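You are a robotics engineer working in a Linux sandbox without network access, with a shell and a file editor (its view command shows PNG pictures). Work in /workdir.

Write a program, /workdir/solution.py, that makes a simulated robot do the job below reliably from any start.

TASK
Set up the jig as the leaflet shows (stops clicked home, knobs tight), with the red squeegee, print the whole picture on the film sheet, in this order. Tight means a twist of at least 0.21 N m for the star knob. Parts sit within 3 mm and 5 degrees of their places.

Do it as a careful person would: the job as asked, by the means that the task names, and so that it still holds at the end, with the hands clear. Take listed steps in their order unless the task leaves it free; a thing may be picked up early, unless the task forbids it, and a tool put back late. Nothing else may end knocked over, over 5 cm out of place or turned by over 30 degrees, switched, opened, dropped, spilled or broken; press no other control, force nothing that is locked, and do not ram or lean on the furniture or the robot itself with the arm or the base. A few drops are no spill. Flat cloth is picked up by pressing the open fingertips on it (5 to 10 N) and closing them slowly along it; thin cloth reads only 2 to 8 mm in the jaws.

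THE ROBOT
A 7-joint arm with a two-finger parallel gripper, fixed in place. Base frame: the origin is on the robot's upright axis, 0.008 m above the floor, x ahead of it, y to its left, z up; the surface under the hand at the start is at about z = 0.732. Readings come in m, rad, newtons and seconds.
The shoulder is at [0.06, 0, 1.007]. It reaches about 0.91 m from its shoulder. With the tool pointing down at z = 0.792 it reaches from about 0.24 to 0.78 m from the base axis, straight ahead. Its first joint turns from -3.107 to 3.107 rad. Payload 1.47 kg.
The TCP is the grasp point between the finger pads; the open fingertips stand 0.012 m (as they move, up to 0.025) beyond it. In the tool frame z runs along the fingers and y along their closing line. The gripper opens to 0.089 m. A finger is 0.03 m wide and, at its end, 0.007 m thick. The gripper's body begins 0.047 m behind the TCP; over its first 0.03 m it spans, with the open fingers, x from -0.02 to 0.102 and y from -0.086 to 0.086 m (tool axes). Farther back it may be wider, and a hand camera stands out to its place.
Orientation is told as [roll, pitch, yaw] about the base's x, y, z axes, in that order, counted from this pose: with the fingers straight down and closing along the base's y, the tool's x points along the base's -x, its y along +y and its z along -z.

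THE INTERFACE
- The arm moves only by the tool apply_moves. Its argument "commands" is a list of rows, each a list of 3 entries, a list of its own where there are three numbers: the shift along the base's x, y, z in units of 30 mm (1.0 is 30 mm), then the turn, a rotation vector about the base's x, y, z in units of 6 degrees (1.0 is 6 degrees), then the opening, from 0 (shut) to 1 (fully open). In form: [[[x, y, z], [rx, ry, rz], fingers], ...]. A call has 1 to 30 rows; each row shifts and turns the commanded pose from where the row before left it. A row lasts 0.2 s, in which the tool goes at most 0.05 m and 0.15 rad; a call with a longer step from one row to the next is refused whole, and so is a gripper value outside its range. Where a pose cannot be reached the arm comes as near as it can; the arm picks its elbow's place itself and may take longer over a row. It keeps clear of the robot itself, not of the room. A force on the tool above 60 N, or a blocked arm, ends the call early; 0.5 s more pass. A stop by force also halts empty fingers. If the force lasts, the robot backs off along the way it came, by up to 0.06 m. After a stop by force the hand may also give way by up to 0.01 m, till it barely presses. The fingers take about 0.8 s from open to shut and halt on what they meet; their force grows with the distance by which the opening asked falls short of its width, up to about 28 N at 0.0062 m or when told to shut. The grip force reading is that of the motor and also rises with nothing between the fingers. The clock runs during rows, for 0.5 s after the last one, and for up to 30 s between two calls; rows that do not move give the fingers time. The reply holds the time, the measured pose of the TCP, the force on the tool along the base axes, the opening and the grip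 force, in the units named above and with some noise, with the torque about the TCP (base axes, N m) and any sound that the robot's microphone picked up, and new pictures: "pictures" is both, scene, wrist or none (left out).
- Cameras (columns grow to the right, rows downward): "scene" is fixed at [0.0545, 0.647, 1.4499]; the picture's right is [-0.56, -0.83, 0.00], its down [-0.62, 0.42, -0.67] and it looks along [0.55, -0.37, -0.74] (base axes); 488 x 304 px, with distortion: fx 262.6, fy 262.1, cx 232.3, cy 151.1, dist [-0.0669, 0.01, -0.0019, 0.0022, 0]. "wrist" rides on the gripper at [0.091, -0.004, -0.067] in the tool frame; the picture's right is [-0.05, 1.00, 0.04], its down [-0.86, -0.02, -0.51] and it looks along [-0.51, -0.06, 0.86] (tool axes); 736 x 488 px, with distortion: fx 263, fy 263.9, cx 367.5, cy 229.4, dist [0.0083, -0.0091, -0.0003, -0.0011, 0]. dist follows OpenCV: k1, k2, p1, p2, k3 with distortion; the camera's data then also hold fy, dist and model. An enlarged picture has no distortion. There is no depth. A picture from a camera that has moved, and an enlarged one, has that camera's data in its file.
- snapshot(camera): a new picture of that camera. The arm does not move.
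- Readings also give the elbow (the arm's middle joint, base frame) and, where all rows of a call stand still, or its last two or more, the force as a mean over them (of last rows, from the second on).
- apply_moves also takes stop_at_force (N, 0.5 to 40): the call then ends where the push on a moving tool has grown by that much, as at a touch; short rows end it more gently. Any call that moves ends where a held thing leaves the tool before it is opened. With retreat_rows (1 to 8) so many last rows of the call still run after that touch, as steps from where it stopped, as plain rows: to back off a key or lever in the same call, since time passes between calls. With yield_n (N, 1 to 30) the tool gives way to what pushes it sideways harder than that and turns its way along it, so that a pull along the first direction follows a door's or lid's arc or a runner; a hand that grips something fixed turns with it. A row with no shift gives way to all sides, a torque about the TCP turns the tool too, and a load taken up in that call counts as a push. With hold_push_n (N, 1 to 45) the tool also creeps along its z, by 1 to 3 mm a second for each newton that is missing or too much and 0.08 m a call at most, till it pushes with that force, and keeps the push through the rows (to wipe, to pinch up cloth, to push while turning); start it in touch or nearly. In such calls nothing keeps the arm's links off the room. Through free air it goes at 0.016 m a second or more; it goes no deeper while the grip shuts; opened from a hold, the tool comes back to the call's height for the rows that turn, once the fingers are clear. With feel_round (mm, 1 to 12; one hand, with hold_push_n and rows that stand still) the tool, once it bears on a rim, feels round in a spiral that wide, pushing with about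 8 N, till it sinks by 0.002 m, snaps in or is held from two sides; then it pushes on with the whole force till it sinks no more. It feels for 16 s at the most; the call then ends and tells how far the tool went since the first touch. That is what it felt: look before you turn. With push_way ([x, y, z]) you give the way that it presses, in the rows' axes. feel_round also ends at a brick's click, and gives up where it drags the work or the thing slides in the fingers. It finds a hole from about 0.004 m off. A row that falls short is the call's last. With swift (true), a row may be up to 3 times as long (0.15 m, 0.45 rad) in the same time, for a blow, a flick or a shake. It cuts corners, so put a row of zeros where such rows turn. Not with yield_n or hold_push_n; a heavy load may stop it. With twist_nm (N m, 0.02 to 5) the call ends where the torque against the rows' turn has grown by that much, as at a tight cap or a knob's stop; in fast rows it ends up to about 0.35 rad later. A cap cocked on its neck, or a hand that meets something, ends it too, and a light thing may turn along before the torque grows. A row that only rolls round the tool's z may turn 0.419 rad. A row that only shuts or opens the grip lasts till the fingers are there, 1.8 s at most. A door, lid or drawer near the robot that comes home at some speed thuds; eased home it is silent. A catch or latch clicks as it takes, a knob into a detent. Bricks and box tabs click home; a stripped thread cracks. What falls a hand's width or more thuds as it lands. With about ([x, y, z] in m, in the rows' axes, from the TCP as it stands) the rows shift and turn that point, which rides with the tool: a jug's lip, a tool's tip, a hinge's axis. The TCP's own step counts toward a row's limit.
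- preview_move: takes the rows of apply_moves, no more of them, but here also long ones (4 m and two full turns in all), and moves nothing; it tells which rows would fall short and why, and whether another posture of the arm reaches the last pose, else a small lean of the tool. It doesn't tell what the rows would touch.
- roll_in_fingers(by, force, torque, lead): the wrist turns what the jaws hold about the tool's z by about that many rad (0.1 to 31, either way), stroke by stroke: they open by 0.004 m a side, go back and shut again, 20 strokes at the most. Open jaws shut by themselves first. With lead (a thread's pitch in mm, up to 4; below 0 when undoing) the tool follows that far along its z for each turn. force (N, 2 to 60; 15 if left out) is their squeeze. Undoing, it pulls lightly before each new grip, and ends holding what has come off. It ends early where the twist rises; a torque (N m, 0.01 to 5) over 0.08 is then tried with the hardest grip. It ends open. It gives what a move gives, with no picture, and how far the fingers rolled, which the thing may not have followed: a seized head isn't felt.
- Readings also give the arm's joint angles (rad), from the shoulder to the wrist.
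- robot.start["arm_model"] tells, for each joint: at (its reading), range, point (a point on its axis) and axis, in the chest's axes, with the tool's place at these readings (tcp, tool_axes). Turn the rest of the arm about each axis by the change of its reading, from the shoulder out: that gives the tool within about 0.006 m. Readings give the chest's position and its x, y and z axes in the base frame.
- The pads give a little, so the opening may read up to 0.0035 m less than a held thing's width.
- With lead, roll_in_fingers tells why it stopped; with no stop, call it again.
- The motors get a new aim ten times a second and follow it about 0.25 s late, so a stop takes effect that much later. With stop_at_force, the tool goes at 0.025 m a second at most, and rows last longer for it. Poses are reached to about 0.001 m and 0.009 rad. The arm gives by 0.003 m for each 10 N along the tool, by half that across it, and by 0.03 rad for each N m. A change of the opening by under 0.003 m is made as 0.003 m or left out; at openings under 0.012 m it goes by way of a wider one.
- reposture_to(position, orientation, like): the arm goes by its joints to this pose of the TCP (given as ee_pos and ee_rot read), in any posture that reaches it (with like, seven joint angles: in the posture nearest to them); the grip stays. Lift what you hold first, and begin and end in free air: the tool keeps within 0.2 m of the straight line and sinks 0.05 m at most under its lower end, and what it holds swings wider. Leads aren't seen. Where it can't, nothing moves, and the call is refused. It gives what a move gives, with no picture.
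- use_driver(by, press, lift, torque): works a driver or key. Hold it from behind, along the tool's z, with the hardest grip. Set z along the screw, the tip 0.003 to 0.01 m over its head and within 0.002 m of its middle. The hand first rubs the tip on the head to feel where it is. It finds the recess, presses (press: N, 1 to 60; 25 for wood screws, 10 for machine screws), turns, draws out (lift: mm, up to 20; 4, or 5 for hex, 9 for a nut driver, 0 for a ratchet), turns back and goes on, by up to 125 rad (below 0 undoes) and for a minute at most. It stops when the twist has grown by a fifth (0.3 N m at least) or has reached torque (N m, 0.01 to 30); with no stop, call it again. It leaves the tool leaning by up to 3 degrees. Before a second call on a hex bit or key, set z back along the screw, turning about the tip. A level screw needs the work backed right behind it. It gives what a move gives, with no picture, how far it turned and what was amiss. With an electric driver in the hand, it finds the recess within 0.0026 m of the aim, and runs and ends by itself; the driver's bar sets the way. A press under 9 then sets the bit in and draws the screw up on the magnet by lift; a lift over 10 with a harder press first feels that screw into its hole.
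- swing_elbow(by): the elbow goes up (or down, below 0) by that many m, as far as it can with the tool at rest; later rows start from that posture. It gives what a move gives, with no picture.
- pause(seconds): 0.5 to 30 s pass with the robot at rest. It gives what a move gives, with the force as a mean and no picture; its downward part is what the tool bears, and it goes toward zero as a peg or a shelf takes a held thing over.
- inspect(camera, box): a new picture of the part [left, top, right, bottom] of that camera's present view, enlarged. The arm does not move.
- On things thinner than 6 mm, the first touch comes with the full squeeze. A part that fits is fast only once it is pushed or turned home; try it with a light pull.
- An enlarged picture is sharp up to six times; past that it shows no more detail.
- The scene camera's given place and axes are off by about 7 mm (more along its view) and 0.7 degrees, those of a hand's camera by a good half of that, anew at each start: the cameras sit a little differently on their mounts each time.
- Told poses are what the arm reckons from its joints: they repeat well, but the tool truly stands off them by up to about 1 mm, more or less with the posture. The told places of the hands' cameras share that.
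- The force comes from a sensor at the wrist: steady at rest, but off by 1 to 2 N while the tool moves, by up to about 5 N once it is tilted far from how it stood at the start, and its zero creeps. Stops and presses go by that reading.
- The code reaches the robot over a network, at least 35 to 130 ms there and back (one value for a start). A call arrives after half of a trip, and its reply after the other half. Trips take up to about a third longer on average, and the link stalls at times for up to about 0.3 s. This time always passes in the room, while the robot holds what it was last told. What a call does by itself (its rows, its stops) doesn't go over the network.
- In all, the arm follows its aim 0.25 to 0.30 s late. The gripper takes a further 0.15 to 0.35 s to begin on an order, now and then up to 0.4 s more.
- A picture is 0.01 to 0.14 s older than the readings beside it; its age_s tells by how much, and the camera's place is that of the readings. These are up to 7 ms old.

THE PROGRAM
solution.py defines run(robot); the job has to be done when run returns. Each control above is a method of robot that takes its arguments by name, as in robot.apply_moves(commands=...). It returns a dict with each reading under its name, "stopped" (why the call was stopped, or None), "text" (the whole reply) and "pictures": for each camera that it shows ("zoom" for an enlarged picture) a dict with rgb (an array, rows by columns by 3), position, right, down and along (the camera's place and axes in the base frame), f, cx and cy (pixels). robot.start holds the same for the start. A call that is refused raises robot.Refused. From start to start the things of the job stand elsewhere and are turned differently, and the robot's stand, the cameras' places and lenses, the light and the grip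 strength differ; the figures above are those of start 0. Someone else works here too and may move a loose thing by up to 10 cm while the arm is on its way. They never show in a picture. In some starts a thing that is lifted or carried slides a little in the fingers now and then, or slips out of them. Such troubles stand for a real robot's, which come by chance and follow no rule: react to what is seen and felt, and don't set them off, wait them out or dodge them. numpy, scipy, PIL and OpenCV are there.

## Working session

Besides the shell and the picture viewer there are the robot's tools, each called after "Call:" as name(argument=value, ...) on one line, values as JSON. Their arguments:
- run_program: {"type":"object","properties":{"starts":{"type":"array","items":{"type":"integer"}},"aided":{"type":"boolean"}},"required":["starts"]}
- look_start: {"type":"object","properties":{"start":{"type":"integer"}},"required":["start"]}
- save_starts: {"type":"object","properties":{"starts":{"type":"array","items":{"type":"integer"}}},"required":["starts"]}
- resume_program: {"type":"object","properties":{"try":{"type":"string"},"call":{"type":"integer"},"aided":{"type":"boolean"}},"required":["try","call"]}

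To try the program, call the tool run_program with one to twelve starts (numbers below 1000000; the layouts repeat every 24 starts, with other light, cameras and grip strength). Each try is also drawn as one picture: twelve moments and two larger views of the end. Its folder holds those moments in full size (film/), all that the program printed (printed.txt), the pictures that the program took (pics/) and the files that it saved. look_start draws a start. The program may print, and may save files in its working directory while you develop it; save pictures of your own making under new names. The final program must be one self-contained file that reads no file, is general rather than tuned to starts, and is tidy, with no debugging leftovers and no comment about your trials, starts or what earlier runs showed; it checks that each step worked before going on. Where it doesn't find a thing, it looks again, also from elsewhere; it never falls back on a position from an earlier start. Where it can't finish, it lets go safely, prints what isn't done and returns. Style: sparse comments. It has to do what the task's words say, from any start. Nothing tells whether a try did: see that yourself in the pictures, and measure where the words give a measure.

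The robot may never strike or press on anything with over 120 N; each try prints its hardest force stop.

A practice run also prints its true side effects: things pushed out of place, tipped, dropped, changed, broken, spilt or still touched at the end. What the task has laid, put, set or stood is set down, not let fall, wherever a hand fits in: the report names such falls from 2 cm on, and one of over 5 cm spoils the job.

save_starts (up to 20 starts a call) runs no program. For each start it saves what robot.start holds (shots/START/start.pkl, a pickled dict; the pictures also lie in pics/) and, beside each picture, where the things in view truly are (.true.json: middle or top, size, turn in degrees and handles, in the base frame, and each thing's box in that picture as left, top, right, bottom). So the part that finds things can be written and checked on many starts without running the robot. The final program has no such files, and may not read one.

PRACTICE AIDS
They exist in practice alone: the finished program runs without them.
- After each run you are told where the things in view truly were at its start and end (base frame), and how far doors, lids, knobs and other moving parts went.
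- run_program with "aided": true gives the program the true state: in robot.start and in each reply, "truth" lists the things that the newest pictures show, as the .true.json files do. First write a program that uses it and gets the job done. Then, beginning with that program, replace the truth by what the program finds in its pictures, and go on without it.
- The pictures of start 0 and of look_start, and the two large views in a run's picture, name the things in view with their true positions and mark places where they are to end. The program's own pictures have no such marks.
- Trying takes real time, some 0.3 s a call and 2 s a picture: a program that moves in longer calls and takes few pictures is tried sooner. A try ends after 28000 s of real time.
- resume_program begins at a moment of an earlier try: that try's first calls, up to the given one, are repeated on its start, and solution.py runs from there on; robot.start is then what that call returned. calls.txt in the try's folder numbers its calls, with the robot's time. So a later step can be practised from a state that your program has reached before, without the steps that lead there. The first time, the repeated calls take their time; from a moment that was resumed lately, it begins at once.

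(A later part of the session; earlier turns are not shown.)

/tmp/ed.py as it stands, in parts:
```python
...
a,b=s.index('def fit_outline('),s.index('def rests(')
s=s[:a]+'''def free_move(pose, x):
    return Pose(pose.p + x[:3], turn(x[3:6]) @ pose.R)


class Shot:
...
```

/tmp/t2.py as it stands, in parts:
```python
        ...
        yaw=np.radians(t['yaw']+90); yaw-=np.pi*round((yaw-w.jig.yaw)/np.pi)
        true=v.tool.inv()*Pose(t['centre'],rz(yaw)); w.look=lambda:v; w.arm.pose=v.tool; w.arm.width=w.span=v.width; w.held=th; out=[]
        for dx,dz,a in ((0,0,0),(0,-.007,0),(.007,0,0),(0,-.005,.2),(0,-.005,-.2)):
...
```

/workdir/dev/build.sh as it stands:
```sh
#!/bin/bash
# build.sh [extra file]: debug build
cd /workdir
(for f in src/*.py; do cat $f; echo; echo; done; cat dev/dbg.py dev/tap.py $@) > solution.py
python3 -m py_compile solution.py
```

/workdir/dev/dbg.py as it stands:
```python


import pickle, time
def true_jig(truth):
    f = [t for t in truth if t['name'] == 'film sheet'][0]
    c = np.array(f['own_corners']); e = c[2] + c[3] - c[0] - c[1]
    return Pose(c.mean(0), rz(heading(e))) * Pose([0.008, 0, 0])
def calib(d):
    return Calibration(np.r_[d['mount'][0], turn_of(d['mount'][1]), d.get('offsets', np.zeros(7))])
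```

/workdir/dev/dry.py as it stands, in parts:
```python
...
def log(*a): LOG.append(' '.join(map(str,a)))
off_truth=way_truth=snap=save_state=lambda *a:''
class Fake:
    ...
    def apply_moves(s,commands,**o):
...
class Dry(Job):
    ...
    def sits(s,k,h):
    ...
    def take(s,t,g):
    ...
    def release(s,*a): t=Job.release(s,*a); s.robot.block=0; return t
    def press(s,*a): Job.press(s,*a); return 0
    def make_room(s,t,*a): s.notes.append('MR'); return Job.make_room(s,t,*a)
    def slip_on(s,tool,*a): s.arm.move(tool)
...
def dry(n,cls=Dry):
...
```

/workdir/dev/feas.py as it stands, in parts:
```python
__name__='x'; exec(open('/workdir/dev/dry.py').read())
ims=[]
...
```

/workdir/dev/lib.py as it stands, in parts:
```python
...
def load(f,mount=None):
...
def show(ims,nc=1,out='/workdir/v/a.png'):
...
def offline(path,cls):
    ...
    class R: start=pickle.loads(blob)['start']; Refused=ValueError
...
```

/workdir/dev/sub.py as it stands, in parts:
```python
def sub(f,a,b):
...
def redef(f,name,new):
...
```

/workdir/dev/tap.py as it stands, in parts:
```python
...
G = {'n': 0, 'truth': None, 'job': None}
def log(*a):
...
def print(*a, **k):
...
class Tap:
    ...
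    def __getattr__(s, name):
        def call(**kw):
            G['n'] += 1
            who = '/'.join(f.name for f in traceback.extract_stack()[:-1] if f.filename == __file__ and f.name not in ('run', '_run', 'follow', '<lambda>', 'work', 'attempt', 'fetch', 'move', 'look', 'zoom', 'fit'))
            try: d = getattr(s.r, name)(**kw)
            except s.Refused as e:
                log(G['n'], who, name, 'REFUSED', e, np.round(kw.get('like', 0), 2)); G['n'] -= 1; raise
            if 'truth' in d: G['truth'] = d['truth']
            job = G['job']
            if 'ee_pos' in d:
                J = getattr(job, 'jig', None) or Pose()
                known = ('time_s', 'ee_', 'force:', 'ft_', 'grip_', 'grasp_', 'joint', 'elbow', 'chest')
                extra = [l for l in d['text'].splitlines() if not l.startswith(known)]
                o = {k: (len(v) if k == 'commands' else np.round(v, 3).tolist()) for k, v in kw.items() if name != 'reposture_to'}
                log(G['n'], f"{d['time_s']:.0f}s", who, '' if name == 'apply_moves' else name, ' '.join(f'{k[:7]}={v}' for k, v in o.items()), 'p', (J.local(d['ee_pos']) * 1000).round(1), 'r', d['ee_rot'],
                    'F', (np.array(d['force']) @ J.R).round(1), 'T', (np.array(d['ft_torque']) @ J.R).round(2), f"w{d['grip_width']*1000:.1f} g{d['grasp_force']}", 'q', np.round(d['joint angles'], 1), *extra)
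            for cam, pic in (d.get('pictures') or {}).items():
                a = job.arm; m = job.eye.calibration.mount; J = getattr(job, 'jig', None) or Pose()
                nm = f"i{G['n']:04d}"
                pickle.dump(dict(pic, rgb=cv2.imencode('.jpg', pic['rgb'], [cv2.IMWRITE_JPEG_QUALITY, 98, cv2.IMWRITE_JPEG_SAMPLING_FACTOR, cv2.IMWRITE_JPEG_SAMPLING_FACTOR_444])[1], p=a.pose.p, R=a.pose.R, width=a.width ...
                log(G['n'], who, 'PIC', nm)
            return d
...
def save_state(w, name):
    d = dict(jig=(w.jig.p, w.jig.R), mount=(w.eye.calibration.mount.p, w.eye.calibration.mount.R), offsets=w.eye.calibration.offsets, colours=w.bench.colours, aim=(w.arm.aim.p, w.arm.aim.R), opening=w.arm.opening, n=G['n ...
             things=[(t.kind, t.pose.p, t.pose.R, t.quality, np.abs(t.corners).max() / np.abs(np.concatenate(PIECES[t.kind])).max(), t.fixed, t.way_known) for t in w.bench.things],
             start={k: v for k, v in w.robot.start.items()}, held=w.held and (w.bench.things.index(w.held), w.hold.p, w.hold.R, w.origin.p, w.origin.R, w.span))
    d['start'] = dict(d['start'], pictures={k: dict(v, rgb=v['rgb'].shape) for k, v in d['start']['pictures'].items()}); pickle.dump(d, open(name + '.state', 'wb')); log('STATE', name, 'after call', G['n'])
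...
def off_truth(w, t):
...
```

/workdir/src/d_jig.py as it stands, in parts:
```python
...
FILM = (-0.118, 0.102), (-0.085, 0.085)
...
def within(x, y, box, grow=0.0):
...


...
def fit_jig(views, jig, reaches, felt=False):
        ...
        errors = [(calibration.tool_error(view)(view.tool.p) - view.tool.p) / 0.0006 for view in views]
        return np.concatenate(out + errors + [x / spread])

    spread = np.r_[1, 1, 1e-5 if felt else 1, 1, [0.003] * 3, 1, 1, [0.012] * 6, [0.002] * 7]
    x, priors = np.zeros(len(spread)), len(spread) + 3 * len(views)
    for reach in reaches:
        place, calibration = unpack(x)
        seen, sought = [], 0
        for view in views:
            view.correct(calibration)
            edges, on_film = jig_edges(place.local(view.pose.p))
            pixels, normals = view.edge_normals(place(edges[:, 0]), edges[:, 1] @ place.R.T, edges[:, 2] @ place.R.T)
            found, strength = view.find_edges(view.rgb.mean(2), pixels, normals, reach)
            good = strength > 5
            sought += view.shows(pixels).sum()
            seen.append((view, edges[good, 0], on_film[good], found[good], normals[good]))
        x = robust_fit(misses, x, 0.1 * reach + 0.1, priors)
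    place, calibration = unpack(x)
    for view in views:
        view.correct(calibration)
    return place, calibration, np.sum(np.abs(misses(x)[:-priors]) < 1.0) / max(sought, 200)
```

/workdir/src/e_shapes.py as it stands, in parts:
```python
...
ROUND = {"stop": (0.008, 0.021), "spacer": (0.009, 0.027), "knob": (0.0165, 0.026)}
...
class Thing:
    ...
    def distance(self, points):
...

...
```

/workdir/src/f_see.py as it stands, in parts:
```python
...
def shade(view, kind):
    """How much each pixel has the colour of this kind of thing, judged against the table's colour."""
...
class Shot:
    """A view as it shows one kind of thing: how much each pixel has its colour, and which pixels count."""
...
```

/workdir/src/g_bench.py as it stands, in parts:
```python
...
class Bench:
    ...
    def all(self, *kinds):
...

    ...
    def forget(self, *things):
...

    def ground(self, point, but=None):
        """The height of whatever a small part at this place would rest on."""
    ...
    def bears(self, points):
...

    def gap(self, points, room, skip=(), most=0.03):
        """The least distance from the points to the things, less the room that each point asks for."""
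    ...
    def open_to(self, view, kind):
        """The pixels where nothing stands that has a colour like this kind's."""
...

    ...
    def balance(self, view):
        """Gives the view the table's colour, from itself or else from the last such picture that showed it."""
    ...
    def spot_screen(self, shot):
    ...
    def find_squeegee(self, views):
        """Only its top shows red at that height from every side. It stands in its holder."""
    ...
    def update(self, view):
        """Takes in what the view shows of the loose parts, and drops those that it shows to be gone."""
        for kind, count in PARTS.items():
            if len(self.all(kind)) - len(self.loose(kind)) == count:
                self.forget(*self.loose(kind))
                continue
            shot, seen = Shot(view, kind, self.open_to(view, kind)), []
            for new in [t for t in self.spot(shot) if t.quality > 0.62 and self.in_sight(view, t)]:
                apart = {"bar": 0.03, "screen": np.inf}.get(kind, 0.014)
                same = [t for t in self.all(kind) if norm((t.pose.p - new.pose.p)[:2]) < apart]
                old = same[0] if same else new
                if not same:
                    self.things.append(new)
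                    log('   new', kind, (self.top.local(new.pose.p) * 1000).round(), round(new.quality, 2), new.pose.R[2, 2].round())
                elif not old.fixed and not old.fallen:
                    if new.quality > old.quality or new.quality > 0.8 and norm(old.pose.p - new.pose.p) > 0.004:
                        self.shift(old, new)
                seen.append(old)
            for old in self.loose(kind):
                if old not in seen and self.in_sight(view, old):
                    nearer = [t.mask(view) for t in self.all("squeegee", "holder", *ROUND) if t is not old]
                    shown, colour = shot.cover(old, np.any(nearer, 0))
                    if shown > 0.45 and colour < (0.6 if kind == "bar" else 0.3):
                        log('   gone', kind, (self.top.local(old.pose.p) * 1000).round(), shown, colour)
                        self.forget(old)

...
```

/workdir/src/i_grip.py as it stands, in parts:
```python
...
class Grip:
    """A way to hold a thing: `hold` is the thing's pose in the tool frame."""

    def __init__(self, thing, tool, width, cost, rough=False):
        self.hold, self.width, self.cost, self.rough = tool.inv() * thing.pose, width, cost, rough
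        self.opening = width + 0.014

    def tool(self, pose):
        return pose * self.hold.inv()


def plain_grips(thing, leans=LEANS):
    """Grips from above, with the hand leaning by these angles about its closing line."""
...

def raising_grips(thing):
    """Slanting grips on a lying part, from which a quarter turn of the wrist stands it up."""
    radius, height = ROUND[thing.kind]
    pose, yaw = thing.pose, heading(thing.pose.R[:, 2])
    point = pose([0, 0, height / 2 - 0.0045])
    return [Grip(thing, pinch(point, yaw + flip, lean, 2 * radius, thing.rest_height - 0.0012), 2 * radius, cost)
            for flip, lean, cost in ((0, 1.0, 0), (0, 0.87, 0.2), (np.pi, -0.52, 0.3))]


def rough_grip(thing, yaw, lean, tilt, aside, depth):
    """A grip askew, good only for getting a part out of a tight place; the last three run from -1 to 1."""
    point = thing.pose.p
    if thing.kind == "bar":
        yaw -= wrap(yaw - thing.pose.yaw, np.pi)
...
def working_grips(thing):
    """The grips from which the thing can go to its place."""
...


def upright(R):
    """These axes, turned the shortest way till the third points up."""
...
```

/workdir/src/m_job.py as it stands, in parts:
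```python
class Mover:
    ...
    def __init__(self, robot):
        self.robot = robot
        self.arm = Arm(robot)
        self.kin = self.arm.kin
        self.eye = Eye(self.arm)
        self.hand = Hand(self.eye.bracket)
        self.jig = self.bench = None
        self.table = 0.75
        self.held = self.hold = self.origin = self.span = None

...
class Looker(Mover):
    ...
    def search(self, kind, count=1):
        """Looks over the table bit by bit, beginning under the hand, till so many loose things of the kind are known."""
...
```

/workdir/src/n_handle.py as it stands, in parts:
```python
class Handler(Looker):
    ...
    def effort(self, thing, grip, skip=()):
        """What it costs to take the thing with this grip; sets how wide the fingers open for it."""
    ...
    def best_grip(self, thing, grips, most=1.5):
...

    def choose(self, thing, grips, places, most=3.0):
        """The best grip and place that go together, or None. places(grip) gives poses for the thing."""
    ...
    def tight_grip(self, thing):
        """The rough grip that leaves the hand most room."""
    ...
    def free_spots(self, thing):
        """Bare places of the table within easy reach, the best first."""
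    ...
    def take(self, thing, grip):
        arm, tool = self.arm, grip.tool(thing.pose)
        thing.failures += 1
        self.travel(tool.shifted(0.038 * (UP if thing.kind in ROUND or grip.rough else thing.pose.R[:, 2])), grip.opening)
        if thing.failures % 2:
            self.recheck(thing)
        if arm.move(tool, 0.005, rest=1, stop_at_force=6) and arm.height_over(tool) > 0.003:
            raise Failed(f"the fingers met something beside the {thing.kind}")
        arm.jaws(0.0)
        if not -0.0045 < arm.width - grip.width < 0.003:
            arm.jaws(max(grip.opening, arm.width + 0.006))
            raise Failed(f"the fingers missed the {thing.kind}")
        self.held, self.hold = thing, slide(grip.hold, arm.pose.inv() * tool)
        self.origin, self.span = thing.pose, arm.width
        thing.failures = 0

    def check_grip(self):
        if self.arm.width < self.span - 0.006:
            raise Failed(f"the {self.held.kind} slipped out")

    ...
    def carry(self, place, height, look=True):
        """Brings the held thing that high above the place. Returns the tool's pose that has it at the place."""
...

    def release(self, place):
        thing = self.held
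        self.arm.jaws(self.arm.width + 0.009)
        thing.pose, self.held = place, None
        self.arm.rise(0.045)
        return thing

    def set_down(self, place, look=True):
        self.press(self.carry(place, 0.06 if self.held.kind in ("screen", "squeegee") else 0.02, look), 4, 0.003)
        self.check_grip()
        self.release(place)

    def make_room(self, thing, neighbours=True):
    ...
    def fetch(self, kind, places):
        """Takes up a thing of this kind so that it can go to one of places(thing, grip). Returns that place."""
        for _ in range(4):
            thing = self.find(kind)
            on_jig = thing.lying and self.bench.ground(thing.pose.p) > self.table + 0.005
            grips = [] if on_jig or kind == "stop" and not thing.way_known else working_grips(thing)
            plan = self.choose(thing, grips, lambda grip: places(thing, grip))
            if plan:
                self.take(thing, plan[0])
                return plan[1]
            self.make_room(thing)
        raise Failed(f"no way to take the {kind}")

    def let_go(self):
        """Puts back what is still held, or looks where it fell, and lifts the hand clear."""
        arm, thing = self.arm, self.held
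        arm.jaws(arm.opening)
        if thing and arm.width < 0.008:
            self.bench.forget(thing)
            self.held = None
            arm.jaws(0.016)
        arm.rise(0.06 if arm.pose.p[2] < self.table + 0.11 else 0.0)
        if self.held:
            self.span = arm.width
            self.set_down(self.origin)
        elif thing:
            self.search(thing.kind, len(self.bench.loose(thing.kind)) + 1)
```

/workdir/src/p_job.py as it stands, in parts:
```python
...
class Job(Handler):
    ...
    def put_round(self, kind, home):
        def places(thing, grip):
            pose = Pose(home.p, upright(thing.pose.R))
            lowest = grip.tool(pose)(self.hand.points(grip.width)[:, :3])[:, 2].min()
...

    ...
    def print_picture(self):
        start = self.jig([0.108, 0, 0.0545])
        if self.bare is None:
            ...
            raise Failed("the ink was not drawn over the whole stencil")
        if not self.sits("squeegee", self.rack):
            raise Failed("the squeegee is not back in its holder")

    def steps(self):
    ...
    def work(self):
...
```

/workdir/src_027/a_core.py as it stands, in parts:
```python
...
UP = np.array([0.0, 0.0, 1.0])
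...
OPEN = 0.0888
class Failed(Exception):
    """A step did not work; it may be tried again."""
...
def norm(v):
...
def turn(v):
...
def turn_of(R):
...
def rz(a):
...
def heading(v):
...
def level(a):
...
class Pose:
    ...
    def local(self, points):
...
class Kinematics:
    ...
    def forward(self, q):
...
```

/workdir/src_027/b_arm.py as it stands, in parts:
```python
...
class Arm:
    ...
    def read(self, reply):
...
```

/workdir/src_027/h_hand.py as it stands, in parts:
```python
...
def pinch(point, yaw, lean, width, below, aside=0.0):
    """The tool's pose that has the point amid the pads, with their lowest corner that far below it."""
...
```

View /workdir/v/a.png

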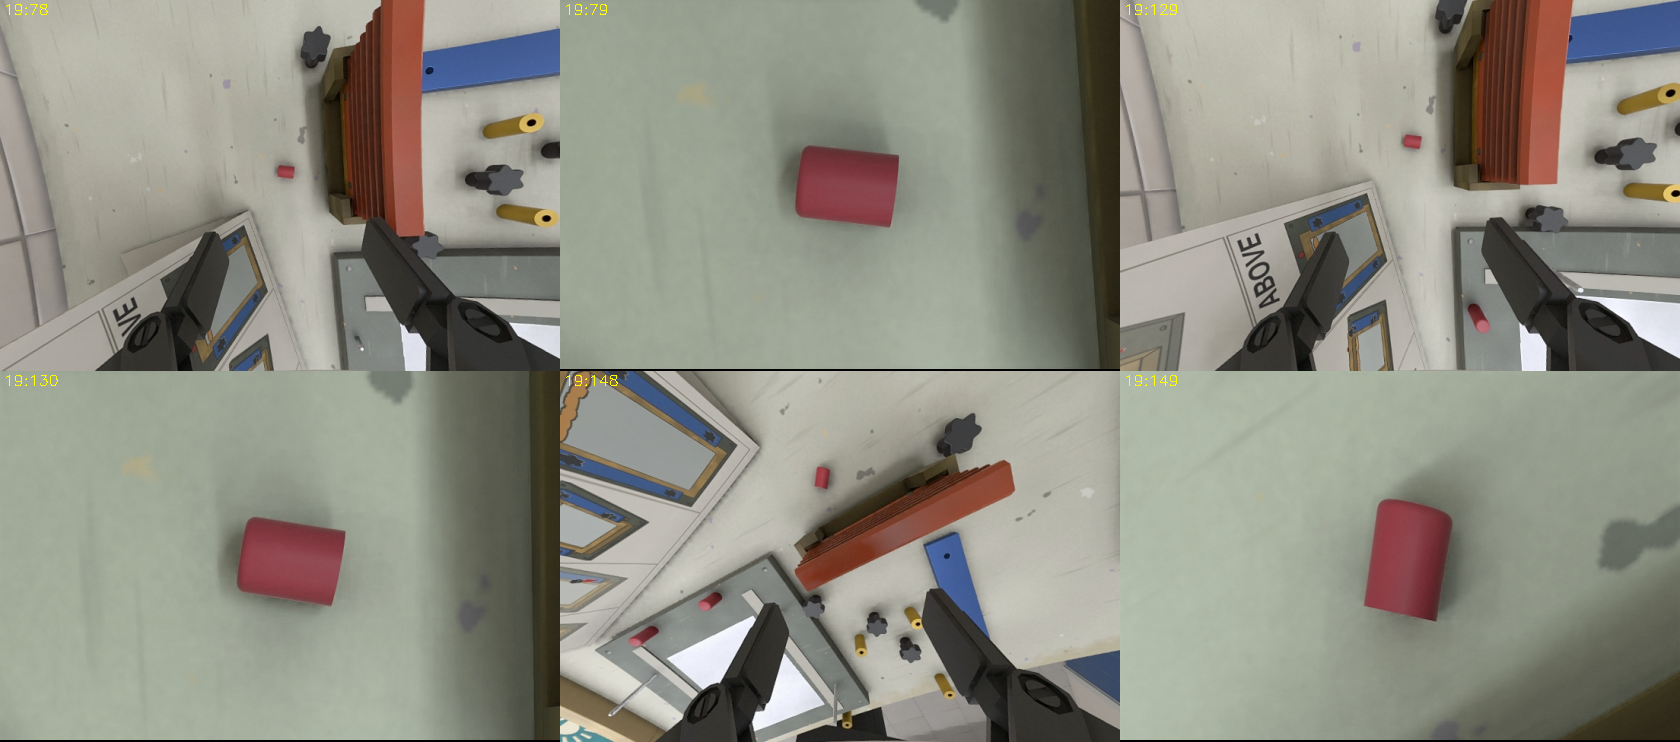

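```bash
cd /workdir && cat > /tmp/t.py <<'E'
exec(open('/workdir/dev/lib.py').read())
ims=[]
for run in sorted(glob.glob('/workdir/runs/035_*'))+sorted(glob.glob('/workdir/runs/024_*')):
    w=offline(f'{run}/s1.state',Job); B=w.bench; log=lambda *a:0; V=[load(f,w.eye.calibration) for f in sorted(glob.glob(f'{run}/i00[0-4]*.pkl'))]; V=[B.balance(v) for v in V if v.d['who'].startswith('survey') and 'look_down' in v.d['who']]; V=V[1:]+V[:1]
    B.forget(*B.all('screen','bar',*ROUND)); sq=B.find_squeegee(V); G['truth']=sum((v.d['truth'] for v in V),[])
    out=[[(round(t.quality,2),int(t.way_known)) for t in B.spot_screen(Shot(v,'screen',B.open_to(v,'screen')))] for v in V]
    print(run[-7:],off_truth(w,sq)[13:-8],round(sq.quality,2),out)
    if run.endswith('035_start12'): ims=[V[0].rgb,shade(V[0],'screen')*255]
show(ims,2)
E
python3 /tmp/t.py; grep "screen" runs/035_start12/log.txt | head -5 | cut -c1-150
```

```text
start12 [ 0.4 32.2 -0.3] 0.31 [[(0.99, 1)], [], [], [], [], []]
start13 [ 3.7 -1.6 -2.8] 0.49 [[(1.0, 1)], [], [], [], [], []]
start14 [-0.1 28.7  0.6] 0.25 [[(0.98, 1)], [], [], [], [], []]
start15 [ 0.5 -0.8 -0.7] 0.51 [[(1.0, 1)], [], [], [(0.34, 1)], [], []]
start16 [-0.5 -0.6 -0.6] 0.46 [[(0.99, 1)], [], [], [], [], [(1.0, 1)]]
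start17 [-0.7  0.2 -0.3] 0.52 [[(1.0, 1)], [], [], [], [], []]
start18 [-0.2  0.2  0.7] 0.49 [[(0.99, 1)], [], [], [], [], [(0.81, 0)]]
start19 [-0.4 -1.1  0.3] 0.53 [[(0.91, 1)], [], [], [], [], [(0.99, 1)]]
_start0 [-0.4 -1.  -0.2] 0.5 [[(0.99, 1)], [], [], [(0.36, 1)], [], [(0.9, 1)]]
_start1 [ 0.3 34.9  0.5] 0.2 [[(1.0, 1)], [], [], [], [], []]
start10 [-0.4  0.   0.6] 0.55 [[(0.98, 1)], [], [], [], [], [(0.98, 1)]]
start11 [-0.6 18.4 -0.2] 0.24 [[(0.92, 1)], [], [], [(0.35, 1)], [], [(0.67, 0)]]
_start2 [ 0.4 -0.9  0.1] 0.58 [[(0.99, 1)], [], [], [], [], [(0.98, 1)]]
_start3 [-0.3 36.7  0.1] 0.21 [[(1.0, 1)], [], [], [], [], [(0.97, 1)]]
_start4 [ 0.9 31.9  0.8] 0.26 [[(1.0, 1)], [], [], [], [], [(0.94, 1)]]
_start5 [0.3 0.1 0.7] 0.55 [[(0.9, 1)], [], [], [], [], [(0.77, 0)]]
   new screen [-29. 346.  12.] 0.99 1.0
   gone screen [-29. 346.  12.] 0.475 0.285740464925766
STEP 4 screen
172 305s mount/put_screen/find/search/views_from/look_down/hover/travel/glide reposture_to  p [-37.6  95.3 207.2] r [-0.002, 0.452, -2.566] F [-0.3 -0
173 307s mount/put_screen/find/search/views_from/look_down/hover/travel/jaws  command=1 p [-37.4  95.5 207. ] r [-0.002, 0.45, -2.564] F [-0.4 -0.4 -0Traceback (most recent call last):
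  File "/tmp/t.py", line 4, in <module>
    w=offline(f'{run}/s1.state',Job); B=w.bench; log=lambda *a:0; V=[load(f,w.eye.calibration) for f in sorted(glob.glob(f'{run}/i00[0-4]*.pkl'))]; V=[B.balance(v) for v in V if v.d['who'].startswith('survey') and 'look_down' in v.d['who']]; V=V[1:]+V[:1]
  File "<string>", line 36, in offline
FileNotFoundError: [Errno 2] No such file or directory: '/workdir/runs/024_start6/s1.state'
```

View /workdir/v/a.png

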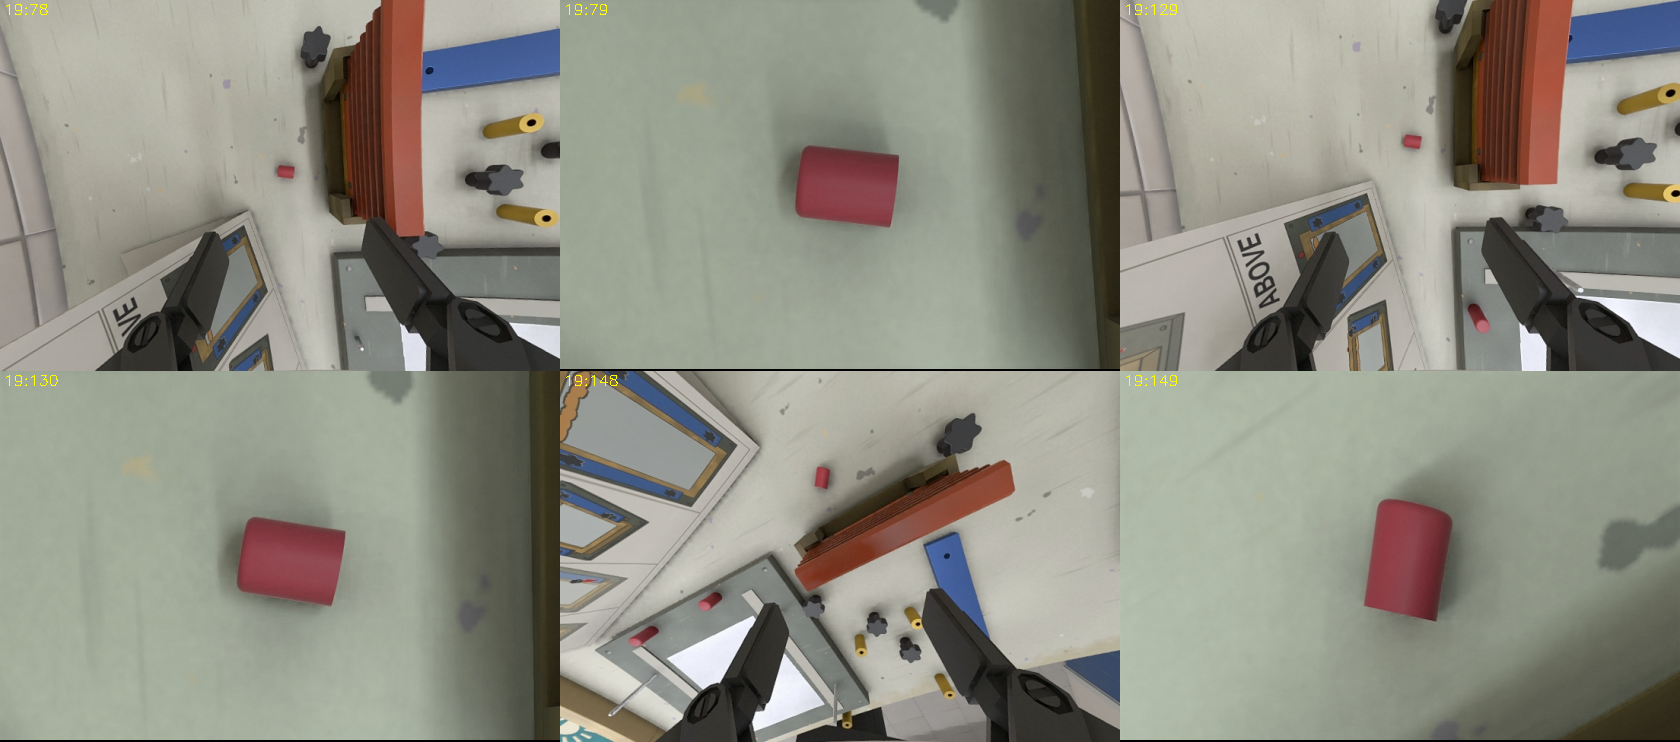

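```bash
cd /workdir && grep -h "left the tool" runs/0{22,24,27,35}_*/log.txt | grep -v FAILED | awk '{print $3}' | sed 's#/carry/travel##; s#mount/##' | sort | uniq -c; grep -l "left the tool" runs/0{22,24,27,35}_*/log.txt | tr '\n' ' '
python3 - <<'E'
exec(open('dev/sub.py').read())
sub('g','''if shown > 0.45 and colour < (0.6 if kind == "bar" else 0.3):''','''if shown > {"bar": 0.45, "screen": 0.85}.get(kind, 0.7) and colour < (0.6 if kind == "bar" else 0.3):''')
sub('m','''        for view in views:
            self.bench.update(view)
''','''        for view in views:
            self.bench.update(view)
        for kind, count in (("squeegee", 1), ("screen", 1), ("bar", 2)):
            if len(self.bench.all(kind)) < count:
                self.search(kind, count)
''')
sub('i','''        self.opening = width + 0.014
''','''        self.opening = width + 0.014
        self.axes = upright(thing.pose.R)
''')
sub('i','''    """A way to hold a thing: `hold` is the thing's pose in the tool frame."""''','''    """A way to hold a thing: `hold` is its pose in the tool frame, `axes` how it is to stand from this grip."""''')
redef('i','raising_grips','''def raising_grips(thing):
    """Slanting grips on a lying part, from which a quarter turn of the wrist stands it up."""
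    radius, height = ROUND[thing.kind]
    pose, grips = thing.pose, []
    for end in (1, -1) if thing.kind == "spacer" else (1,):
        point, yaw = pose([0, 0, end * (height / 2 - 0.0045)]), heading(end * pose.R[:, 2])
        below = min(point[2] - pose.p[2] + thing.rest_height - 0.0012, 0.011)
        for flip, lean, cost in ((0, 1.0, 0), (0, 0.87, 0.2), (np.pi, -0.52, 0.3)):
            width = np.ptp(pose(thing.corners) @ level(yaw + np.pi / 2))
            grips.append(Grip(thing, pinch(point, yaw + flip, lean, width, below), width, cost))
            grips[-1].axes = end * upright(end * pose.R)
    return grips
''')
sub('p','pose = Pose(home.p, upright(thing.pose.R))','pose = Pose(home.p, grip.axes)')
sub('n','''        if not -0.0045 < arm.width - grip.width < 0.003:''','''        if not (0.012 if grip.rough else grip.width - 0.0045) < arm.width < grip.width + 0.003:''')
sub('n','''        if self.arm.width < self.span - 0.006:''','''        if self.arm.width < 0.008:''')
sub('n','self.origin, self.span = thing.pose, arm.width','self.origin = thing.pose')
sub('n','''            self.span = arm.width
''','')
sub('m','self.held = self.hold = self.origin = self.span = None','self.held = self.hold = self.origin = None')
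sub('dev/tap.py','w.origin.R, w.span)','w.origin.R, 0)')
redef('n','set_down','''    def set_down(self, place, look=True):
        self.press(self.carry(place, 0.06 if self.held.kind in ("screen", "squeegee") else 0.03, look), 4, 0.003)
        self.check_grip()
        self.release(place)
''')
redef('n','make_room','''    def rearrangements(self, thing):
        """Grips that get a thing nearer to standing right, or at least away, each with the axes that it will rest in."""
        axes = thing.pose.R
        if thing.upside_down:
            grip = self.best_grip(thing, plain_grips(thing, [-0.55]))
            if grip:
                yield grip, turn(np.pi / 2 * grip.tool(thing.pose).R[:, 1]) @ axes
        elif thing.lying and thing.kind != "stop":
            grip = self.best_grip(thing, raising_grips(thing))
            if grip:
                yield grip, grip.axes
        grip = self.best_grip(thing, plain_grips(thing)) or self.tight_grip(thing)
        if grip:
            yield grip, axes if thing.kind in ROUND else grip.axes

    def make_room(self, thing, neighbours=True):
        """Moves the thing to a bare place where a working grip can be taken; else moves what hems it in."""
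        def good(pose):
            there = Thing(thing.kind, pose)
            if self.bench.gap(pose(points), np.zeros(len(points)), [thing]) < 0.015 or not self.bench.bears(pose(points)):
                return False
            return there.upside_down or any(self.effort(there, g, [thing]) < 0.4 for g in working_grips(there) if g.cost < 0.1)

        points, grip = thing.points(), None
        for grip, axes in self.rearrangements(thing):
            rise = Thing(thing.kind, Pose(R=axes)).rest_height
            for spot in self.free_spots(thing)[:40]:
                places = list(filter(good, (Pose(spot + rise * UP, rz(k * np.pi / 6) @ axes) for k in range(12))))
                plan = self.choose(thing, [grip], lambda _: places, np.inf)
                if plan:
                    self.take(thing, grip)
                    return self.set_down(plan[1], look=not grip.rough)
        near = [(t.distance(thing.pose(points)).min(), k, t) for k, t in enumerate(self.bench.all("bar", *ROUND))
                if not t.fixed and t is not thing]
        if neighbours and not grip and near and min(near)[0] < 0.05:
            return self.make_room(min(near)[2], False)
        thing.failures += 1
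        raise Failed(f"no way to take the {thing.kind}")
''')
sub('n','''            on_jig = thing.lying and self.bench.ground(thing.pose.p) > self.table + 0.005
            grips = [] if on_jig or kind == "stop" and not thing.way_known else working_grips(thing)
''','''            ready = thing.way_known if kind == "stop" else not thing.lying
            on_film = thing.lying and within(*self.jig.local(thing.pose.p)[:2], FILM, 0.02)
            grips = working_grips(thing) if ready and not on_film else []
''')
sub('n','thing.pose, self.held = place, None','thing.pose, thing.fallen, self.held = place, False, None')
sub('p','''        if not self.sits("squeegee", self.rack):
            raise Failed("the squeegee is not back in its holder")
''','')
sub('p','tries=6','tries=10')
# practice-only drop injection
sub('dev/tap.py',"""            try: d = getattr(s.r, name)(**kw)
""","""            try: d = inject(s.r, name, kw) or getattr(s.r, name)(**kw)
""")
open('dev/tap.py','a').write('''def inject(r, name, kw):
    w = G['job']; D = G.get('drop')
    if not D or name != 'reposture_to' or not w.held or D.get(w.held.kind, 0) <= 0: return None
    rng = G.setdefault('rng', np.random.default_rng(int(abs(w.jig.p.sum()) * 1e7) + G.get('seed', 0)))
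    if rng.random() > D.get('p', 1): return None
    D[w.held.kind] -= 1; a = w.arm
    P = [w.kin.forward(q)[0] for q in np.linspace(a.joints, kw['like'], 200)]; path = [a.aim]
    for p in P:
        if norm(p.p - path[-1].p) > 0.042 or norm(turn_of(p.R @ path[-1].R.T)) > 0.11: path.append(p)
    path += [P[-1]]; k = int(rng.uniform(*D.get('span', (0, 0.9))) * (len(path) - 1)); path += [P[-1]] * 6
    rows = [a.row(p, q) for p, q in zip(path, path[1:])][:k + 5]
    for row in rows[k:]: row[2] = min(1.0, (a.width + 0.008) / OPEN)
    for i in range(0, len(rows), 30): r.apply_moves(commands=rows[i:i + 30]); G['n'] += 1
    d = r.apply_moves(commands=[[[0, 0, 0], [0, 0, 0], 0.0]]); log('INJECTED', w.held.kind, k, len(path) - 7)
    return dict(d, stopped='the held thing left the tool (injected)')
''')
E
sed -i 's/w.arm.width=w.span=v.width/w.arm.width=v.width/' /tmp/t2.py
python3 - <<'E'
s=open('/workdir/dev/dry.py').read()
open('/workdir/dev/dry.py','w').write(s.replace("off_truth=way_truth=","jig_truth=off_truth=way_truth="))
E
(timeout 500 python3 dev/dry.py 12 & timeout 500 python3 dev/dry.py 19; wait)
cat > dev/inj.py <<'E'
Work = Job
def run(robot):
    G['job'] = w = Job(Tap(robot)); G['drop'] = dict(p=0.6, stop=3, screen=1, spacer=3, bar=2, knob=3)
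    try: w.work()
    except Exception: log(traceback.format_exc()); print('CRASH', traceback.format_exc()[-300:])
E
dev/build.sh dev/inj.py; cp -r src src_036
```

```text
      1 fit_spacer
      1 fit_spacer/make_room/set_down
      3 fit_stop
      1 put_bar/climb
      1 put_bar/glide
      1 put_round/climb
      1 put_round/glide
      1 put_round/make_room/set_down/climb
      1 put_round/make_room/set_down/glide
      1 put_screen/climb
runs/022_start0/log.txt runs/022_start1/log.txt runs/022_start4/log.txt runs/024_start1/log.txt runs/027_start0/log.txt runs/035_start15/log.txt runs/035_start19/log.txt 12 571s cpu51 bad0 [0.26 0.08] st0.3 MR st0.4 st MR st st sc sp0.2 sp0.2 sp0.2 sp0.2 ba ba kn kn kn kn sq
19 587s cpu86 bad0 noleaf st0.3 MR st0.7 st st sc0.2 sp0.2 sp0.2 sp0.2 sp0.2 ba ba0.5 MR kn0.1 kn kn kn MR kn0.5 kn sq
```

Call:
run_program(starts=[20,21,22,23], aided=true)

```text
start 20: the program ran to its end; ended at 4588 s after 2173 calls; force stops 0; side effects: none; picture: runs/036_start20/film.png
truly, at the start (base frame, m): teal printing screen middle [0.474, 0.338, 0.756], turned 151.0 degrees; brass spacer middle [0.386, -0.461, 0.757], turned 19.0 degrees; brass spacer middle [0.381, -0.355, 0.757], turned -39.0 degrees; brass spacer middle [0.361, -0.328, 0.757], turned -88.0 degrees; brass spacer middle [0.487, -0.318, 0.757], turned 132.0 degrees; clamp bar middle [0.428, -0.394, 0.748], turned -69.0 degrees; clamp bar middle [0.488, -0.552, 0.748], turned -87.0 degrees; register stop middle [0.478, -0.242, 0.752], turned -75.0 degrees; register stop middle [0.313, -0.33, 0.752], turned 177.0 degrees; register stop middle [0.36, -0.273, 0.752], turned 41.0 degrees; star knob middle [0.737, -0.188, 0.757], turned 83.0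 degrees; star knob middle [0.551, -0.313, 0.757], turned -17.0 degrees; star knob middle [0.409, -0.241, 0.757], turned -159.0 degrees; red squeegee middle [0.634, -0.311, 0.801], turned -87.0 degrees; film sheet middle [0.466, -0.019, 0.762], its own corners [[0.352, 0.06, 0.762], [0.36, -0.109, 0.762], [0.58, -0.098, 0.762], [0.572, 0.071, 0.762]], 100% lying open
truly, at the end (base frame, m): teal printing screen middle [0.474, -0.018, 0.776], turned -87.0 degrees; clamp bar middle [0.467, 0.108, 0.793], turned -88.0 degrees; clamp bar middle [0.48, -0.145, 0.793], turned -87.0 degrees; star knob middle [0.553, 0.112, 0.811], turned 117.0 degrees; star knob middle [0.593, -0.352, 0.758], turned 81.0 degrees; star knob middle [0.383, 0.104, 0.811], turned -175.0 degrees; star knob middle [0.565, -0.141, 0.811], turned 147.0 degrees; red squeegee middle [0.634, -0.311, 0.801], turned -87.0 degrees; retarder tin middle [0.882, 0.442, 0.781], turned -81.0 degrees; table glue tin middle [0.906, 0.564, 0.781], turned -95.0 degrees
Not done (no knob is to be seen): knob 4, print

start 21: the program ran to its end; ended at 2360 s after 1283 calls; force stops 0; side effects: none; picture: runs/036_start21/film.png
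truly, at the start (base frame, m): teal printing screen middle [0.094, 0.684, 0.752], turned 176.0 degrees; brass spacer middle [0.548, 0.463, 0.753], turned 98.0 degrees; brass spacer middle [0.734, 0.044, 0.753], turned -106.0 degrees; brass spacer middle [0.482, 0.186, 0.753], turned 61.0 degrees; brass spacer middle [0.696, 0.377, 0.753], turned -12.0 degrees; clamp bar middle [0.526, 0.133, 0.744], turned -41.0 degrees; clamp bar middle [0.634, -0.002, 0.744], turned -36.0 degrees; register stop middle [0.603, 0.042, 0.748], turned 43.0 degrees; register stop middle [0.455, 0.268, 0.748], turned 52.0 degrees; register stop middle [0.744, 0.202, 0.748], turned 2.0 degrees; star knob middle [0.505, 0.254, 0.753], turned -150.0 degrees; star knob middle [0.549, 0.292, 0.753], turned -160.0 degrees; star knob middle [0.629, -0.102, 0.753], turned 52.0 degrees; star knob middle [0.238, 0.243, 0.753], turned 63.0 degrees; red squeegee middle [0.641, 0.278, 0.797], turned -47.0 degrees; film sheet middle [0.324, 0.391, 0.758], its own corners [[0.185, 0.377, 0.758], [0.302, 0.253, 0.758], [0.462, 0.405, 0.758], [0.345, 0.528, 0.758]], 100% lying open
truly, at the end (base frame, m): teal printing screen middle [0.329, 0.396, 0.772], turned -46.0 degrees; clamp bar middle [0.243, 0.489, 0.789], turned -47.0 degrees; clamp bar middle [0.417, 0.304, 0.789], turned -47.0 degrees; register stop middle [0.4, 0.545, 0.768], turned 21.0 degrees; register stop middle [0.482, 0.458, 0.768], turned -35.0 degrees; star knob middle [0.304, 0.547, 0.806], turned -164.0 degrees; star knob middle [0.282, 0.427, 0.775], turned -137.0 degrees; star knob middle [0.535, 0.251, 0.753], turned 111.0 degrees; star knob middle [0.505, 0.218, 0.753], turned 10.0 degrees; red squeegee middle [0.641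, 0.278, 0.797], turned -47.0 degrees; film sheet middle [0.324, 0.391, 0.758], its own corners [[0.185, 0.377, 0.758], [0.302, 0.253, 0.758], [0.462, 0.405, 0.758], [0.345, 0.528, 0.758]], 100% lying open; leaflet middle [0.587, 0.606, 0.868], turned -44.0 degrees
Not done (no way to take the knob): knob 2, knob 3, knob 4, print

start 22: the program ran to its end; ended at 1111 s after 599 calls; force stops 0; side effects: pj spacer0 was dropped, not set down; picture: runs/036_start22/film.png
truly, at the start (base frame, m): teal printing screen middle [0.14, 0.722, 0.749], turned -105.0 degrees; brass spacer middle [0.595, 0.365, 0.75], turned 176.0 degrees; brass spacer middle [0.717, -0.025, 0.75], turned -78.0 degrees; brass spacer middle [0.526, 0.147, 0.75], turned 33.0 degrees; clamp bar middle [0.625, 0.102, 0.741], turned -48.0 degrees; clamp bar middle [0.701, 0.063, 0.741], turned -50.0 degrees; register stop middle [0.604, 0.164, 0.744], turned -3.0 degrees; register stop middle [0.616, 0.262, 0.744], turned 122.0 degrees; register stop middle [0.621, 0.221, 0.744], turned -25.0 degrees; star knob middle [0.328, 0.232, 0.749], turned 43.0 degrees; star knob middle [0.488, 0.233, 0.749], turned -49.0 degrees; star knob middle [0.567, 0.22, 0.749], turned 160.0 degrees; star knob middle [0.565, 0.14, 0.749], turned 143.0 degrees; red squeegee middle [0.711, 0.307, 0.793], turned -45.0 degrees; film sheet middle [0.39, 0.409, 0.754], its own corners [[0.252, 0.39, 0.754], [0.373, 0.271, 0.754], [0.528, 0.427, 0.754], [0.407, 0.547, 0.754]], 100% lying open
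truly, at the end (base frame, m): teal printing screen middle [0.395, 0.414, 0.769], turned -45.0 degrees; brass spacer middle [0.718, 0.387, 0.745], turned -121.0 degrees; brass spacer middle [0.364, 0.565, 0.768], turned -22.0 degrees; brass spacer middle [0.546, 0.385, 0.768], turned -112.0 degrees; clamp bar middle [0.625, 0.102, 0.741], turned -48.0 degrees; clamp bar middle [0.701, 0.063, 0.741], turned -50.0 degrees; register stop middle [0.461, 0.566, 0.765], turned -49.0 degrees; register stop middle [0.546, 0.481, 0.765], turned -76.0 degrees; star knob middle [0.328, 0.232, 0.749], turned 43.0 degrees; star knob middle [0.496, 0.228, 0.749], turned -18.0 degrees; star knob middle [0.567, 0.219, 0.749], turned 163.0 degrees; star knob middle [0.565, 0.14, 0.749], turned 143.0 degrees; red squeegee middle [0.711, 0.307, 0.793], turned -45.0 degrees; film sheet middle [0.39, 0.409, 0.754], its own corners [[0.252, 0.39, 0.754], [0.373, 0.271, 0.754], [0.528, 0.427, 0.754], [0.407, 0.547, 0.754]], 100% lying open; leaflet middle [0.621, 0.733, 0.876], turned -35.0 degrees
Not done (no way to take the spacer): spacer 4, bar 1, bar 2, screen at its stops, knob 1, knob 2, knob 3, knob 4, print

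start 23: the program ran to its end; ended at 1389 s after 752 calls; force stops 0; side effects: pj bar0 was dropped, not set down; picture: runs/036_start23/film.png
truly, at the start (base frame, m): teal printing screen middle [0.109, 0.613, 0.744], turned -8.0 degrees; brass spacer middle [0.469, 0.118, 0.745], turned 143.0 degrees; brass spacer middle [0.686, 0.328, 0.745], turned 127.0 degrees; brass spacer middle [0.717, 0.061, 0.745], turned -138.0 degrees; brass spacer middle [0.466, 0.028, 0.745], turned -91.0 degrees; clamp bar middle [0.557, -0.012, 0.736], turned -39.0 degrees; clamp bar middle [0.717, -0.087, 0.736], turned 109.0 degrees; register stop middle [0.565, 0.17, 0.739], turned 45.0 degrees; register stop middle [0.551, 0.237, 0.739], turned -156.0 degrees; star knob middle [0.522, 0.161, 0.744], turned 144.0 degrees; star knob middle [0.59, 0.123, 0.744], turned 88.0 degrees; star knob middle [0.678, -0.013, 0.744], turned -5.0 degrees; star knob middle [0.609, 0.343, 0.744], turned -138.0 degrees; red squeegee middle [0.659, 0.196, 0.788], turned -48.0 degrees; film sheet middle [0.346, 0.319, 0.75], its own corners [[0.207, 0.31, 0.75], [0.32, 0.182, 0.75], [0.485, 0.328, 0.75], [0.372, 0.456, 0.75]], 100% lying open
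truly, at the end (base frame, m): teal printing screen middle [0.352, 0.324, 0.764], turned -48.0 degrees; brass spacer middle [0.5, 0.285, 0.763], turned 49.0 degrees; brass spacer middle [0.372, 0.172, 0.763], turned 173.0 degrees; clamp bar middle [0.505, 0.216, 0.736], turned 130.0 degrees; clamp bar middle [0.268, 0.419, 0.781], turned 131.0 degrees; register stop middle [0.507, 0.381, 0.76], turned -170.0 degrees; register stop middle [0.427, 0.471, 0.76], turned 137.0 degrees; star knob middle [0.498, 0.053, 0.744], turned -35.0 degrees; star knob middle [0.59, 0.123, 0.744], turned 88.0 degrees; star knob middle [0.678, -0.013, 0.744], turned -5.0 degrees; star knob middle [0.641, 0.346, 0.744], turned -138.0 degrees; red squeegee middle [0.659, 0.196, 0.788], turned -49.0 degrees; film sheet middle [0.346, 0.319, 0.75], its own corners [[0.207, 0.31, 0.75], [0.32, 0.182, 0.75], [0.485, 0.328, 0.75], [0.372, 0.456, 0.75]], 100% lying open; leaflet middle [0.606, 0.611, 0.86], turned -36.0 degrees
Not done (no way to take the bar): bar 2, screen at its stops, knob 1, knob 2, knob 3, knob 4, print
```

```bash
cd /workdir && cat > dev/f.sh <<'E'
#!/bin/bash
# f.sh runno: failures in brief
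for d in /workdir/runs/$1_start${2:-*}; do echo "== ${d##*/}"; awk '/^[0-9]+ /{n=$1} /^STEP/{s=$3 $4} /^(FAILED|INJECTED|located|Trace|CRASH)/{ $1=($1=="FAILED"?"":$1); if ($0!~/\(injected\)/) print n, s ":" $0}' $d/log.txt | sed -E 's/ (mount|fit_stop|fit_knob|print_picture) / /; s/the arm did not arrive .*left the tool.*/SLIP/; s/TRUE-off jig//; s/INJECTED.*/INJ/' | cut -c1-110 | awk '{k=$0; sub(/^[0-9]+ /,"",k); if (k==p) {c++} else { if (c) printf " (+%d)", c; printf "%s%s", (NR>1?" | ":""), $0; c=0}; p=k} END{if (c) printf " (+%d)", c; print ""}'; done
E
chmod +x dev/f.sh; dev/f.sh 036; grep -h "^jig\|^plate\|^squeegee" runs/036_*/log.txt | sed -E 's/^jig ([0-9.]{4}).*\] (\[[^]]*\]) TRUE/jig \1 TRUE/'
```

```text
== 036_start20
59 stop1: the stop is not where it was | 149 stop3:INJ (+1) | 255 stop3: let_go no stop is to be seen | 332 stop3: no stop is to be seen (+2) | 523 stop3:INJ | 622 spacer1:INJ | 698 spacer1: let_go no spacer is to be seen | 717 spacer1:INJ | 764 spacer1: SLIP | 787 spacer1:INJ | 856 spacer2: the spacer did not go on | 862 spacer2: let_go SLIP | 1003 spacer4: no spacer is to be seen | 1126 knob1:INJ | 1250 knob3:INJ | 1325 knob3: let_go no knob is to be seen | 1343 knob3:INJ | 1510 knob4: no knob is to be seen (+9)
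== 036_start21
80 stop1:INJ (+2) | 301 screen:INJ | 327 screen:located screen 0.99 6 [ 10. 315. 6.] [0.03 0.05 1. ]  [ 0.7 -1. -1.7] tilt 3 | 368 spacer1:INJ (+2) | 552 bar1:INJ | 578 bar1:located bar 0.86 6 [ 33. -16. 22.] [-0.11 -0.09 0.99]  [ 0.6 -0.5 0.1] tilt 7 | 592 bar1:INJ | 618 bar1:located bar 0.91 6 [13. 94. 32.] [-0.01 0.15 0.99]  [ 1. 0.3 -0.2] tilt 0 | 721 knob2:INJ (+1) | 803 knob2: no knob is clearly seen | 821 knob2:INJ | 902 knob2: no way to take the knob (+5)
== 036_start22
62 stop1:INJ (+1) | 148 stop2:INJ | 259 screen:INJ | 285 screen:located screen 0.98 6 [ 62. 326. 6.] [ 0.04 -0.03 1. ]  [ 1.2 -0.2 -2.1] tilt 3 | 346 spacer2:INJ (+1) | 435 spacer3:INJ | 462 spacer3: no way to take the spacer | 494 spacer4: no way to take the spacer (+9)
== 036_start23
82 stop1:INJ (+2) | 326 spacer1:INJ (+2) | 506 bar1:INJ | 532 bar1:located bar 0.8 6 [ 43. -183. -9.] [ 0.01 -0.3 0.95]  [ 0.3 0.5 -4. ] tilt 180 | 546 bar1:INJ | 610 bar1: no way to take the bar | 645 bar2: no way to take the bar (+9)
jig 0.97 TRUE-off [-0.3 -0.9 -0.8]
plate -0.00015464373940743403 [-0.1  0.   0.1]
jig 0.97 TRUE-off [-0.3 -0.9 -0.6]
squeegee 0.6606906 0.509204857030944 [ 0.1446 -0.2997  0.057 ]
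squeegee 0.77153116 0.925 [ 0.1448 -0.3002  0.057 ]
jig 0.97 TRUE-off [-0.1 -0.6  1.3]
plate 0.0003303997406081116 [0.  0.3 0.4]
jig 0.97 TRUE-off [-0.1 -0.6  1. ]
squeegee 0.6587121 0.5500367917586461 [ 0.1449 -0.2997  0.057 ]
squeegee 0.7398593 0.8083333333333333 [ 0.1451 -0.2997  0.057 ]
jig 0.97 TRUE-off [ 0.6  0.1 -0.2]
plate 0.00023828425458505276 [ 0.2 -0.3  0.6]
jig 0.97 TRUE-off [ 0.6  0.1 -0.4]
squeegee 0.59508973 0.4112463281577843 [ 0.145  -0.3001  0.057 ]
squeegee 0.7155359 0.5166666666666667 [ 0.1453 -0.2998  0.057 ]
jig 0.98 TRUE-off [0.2 0.1 0.8]
plate 0.00013632029526056133 [-0.4 -0.3  1. ]
jig 0.98 TRUE-off [0.2 0.1 0.7]
squeegee 0.4686382 0.3530490600641907 [ 0.1455 -0.3024  0.057 ]
squeegee 0.73118955 0.7666666666666667 [ 0.1454 -0.2997  0.057 ]
```

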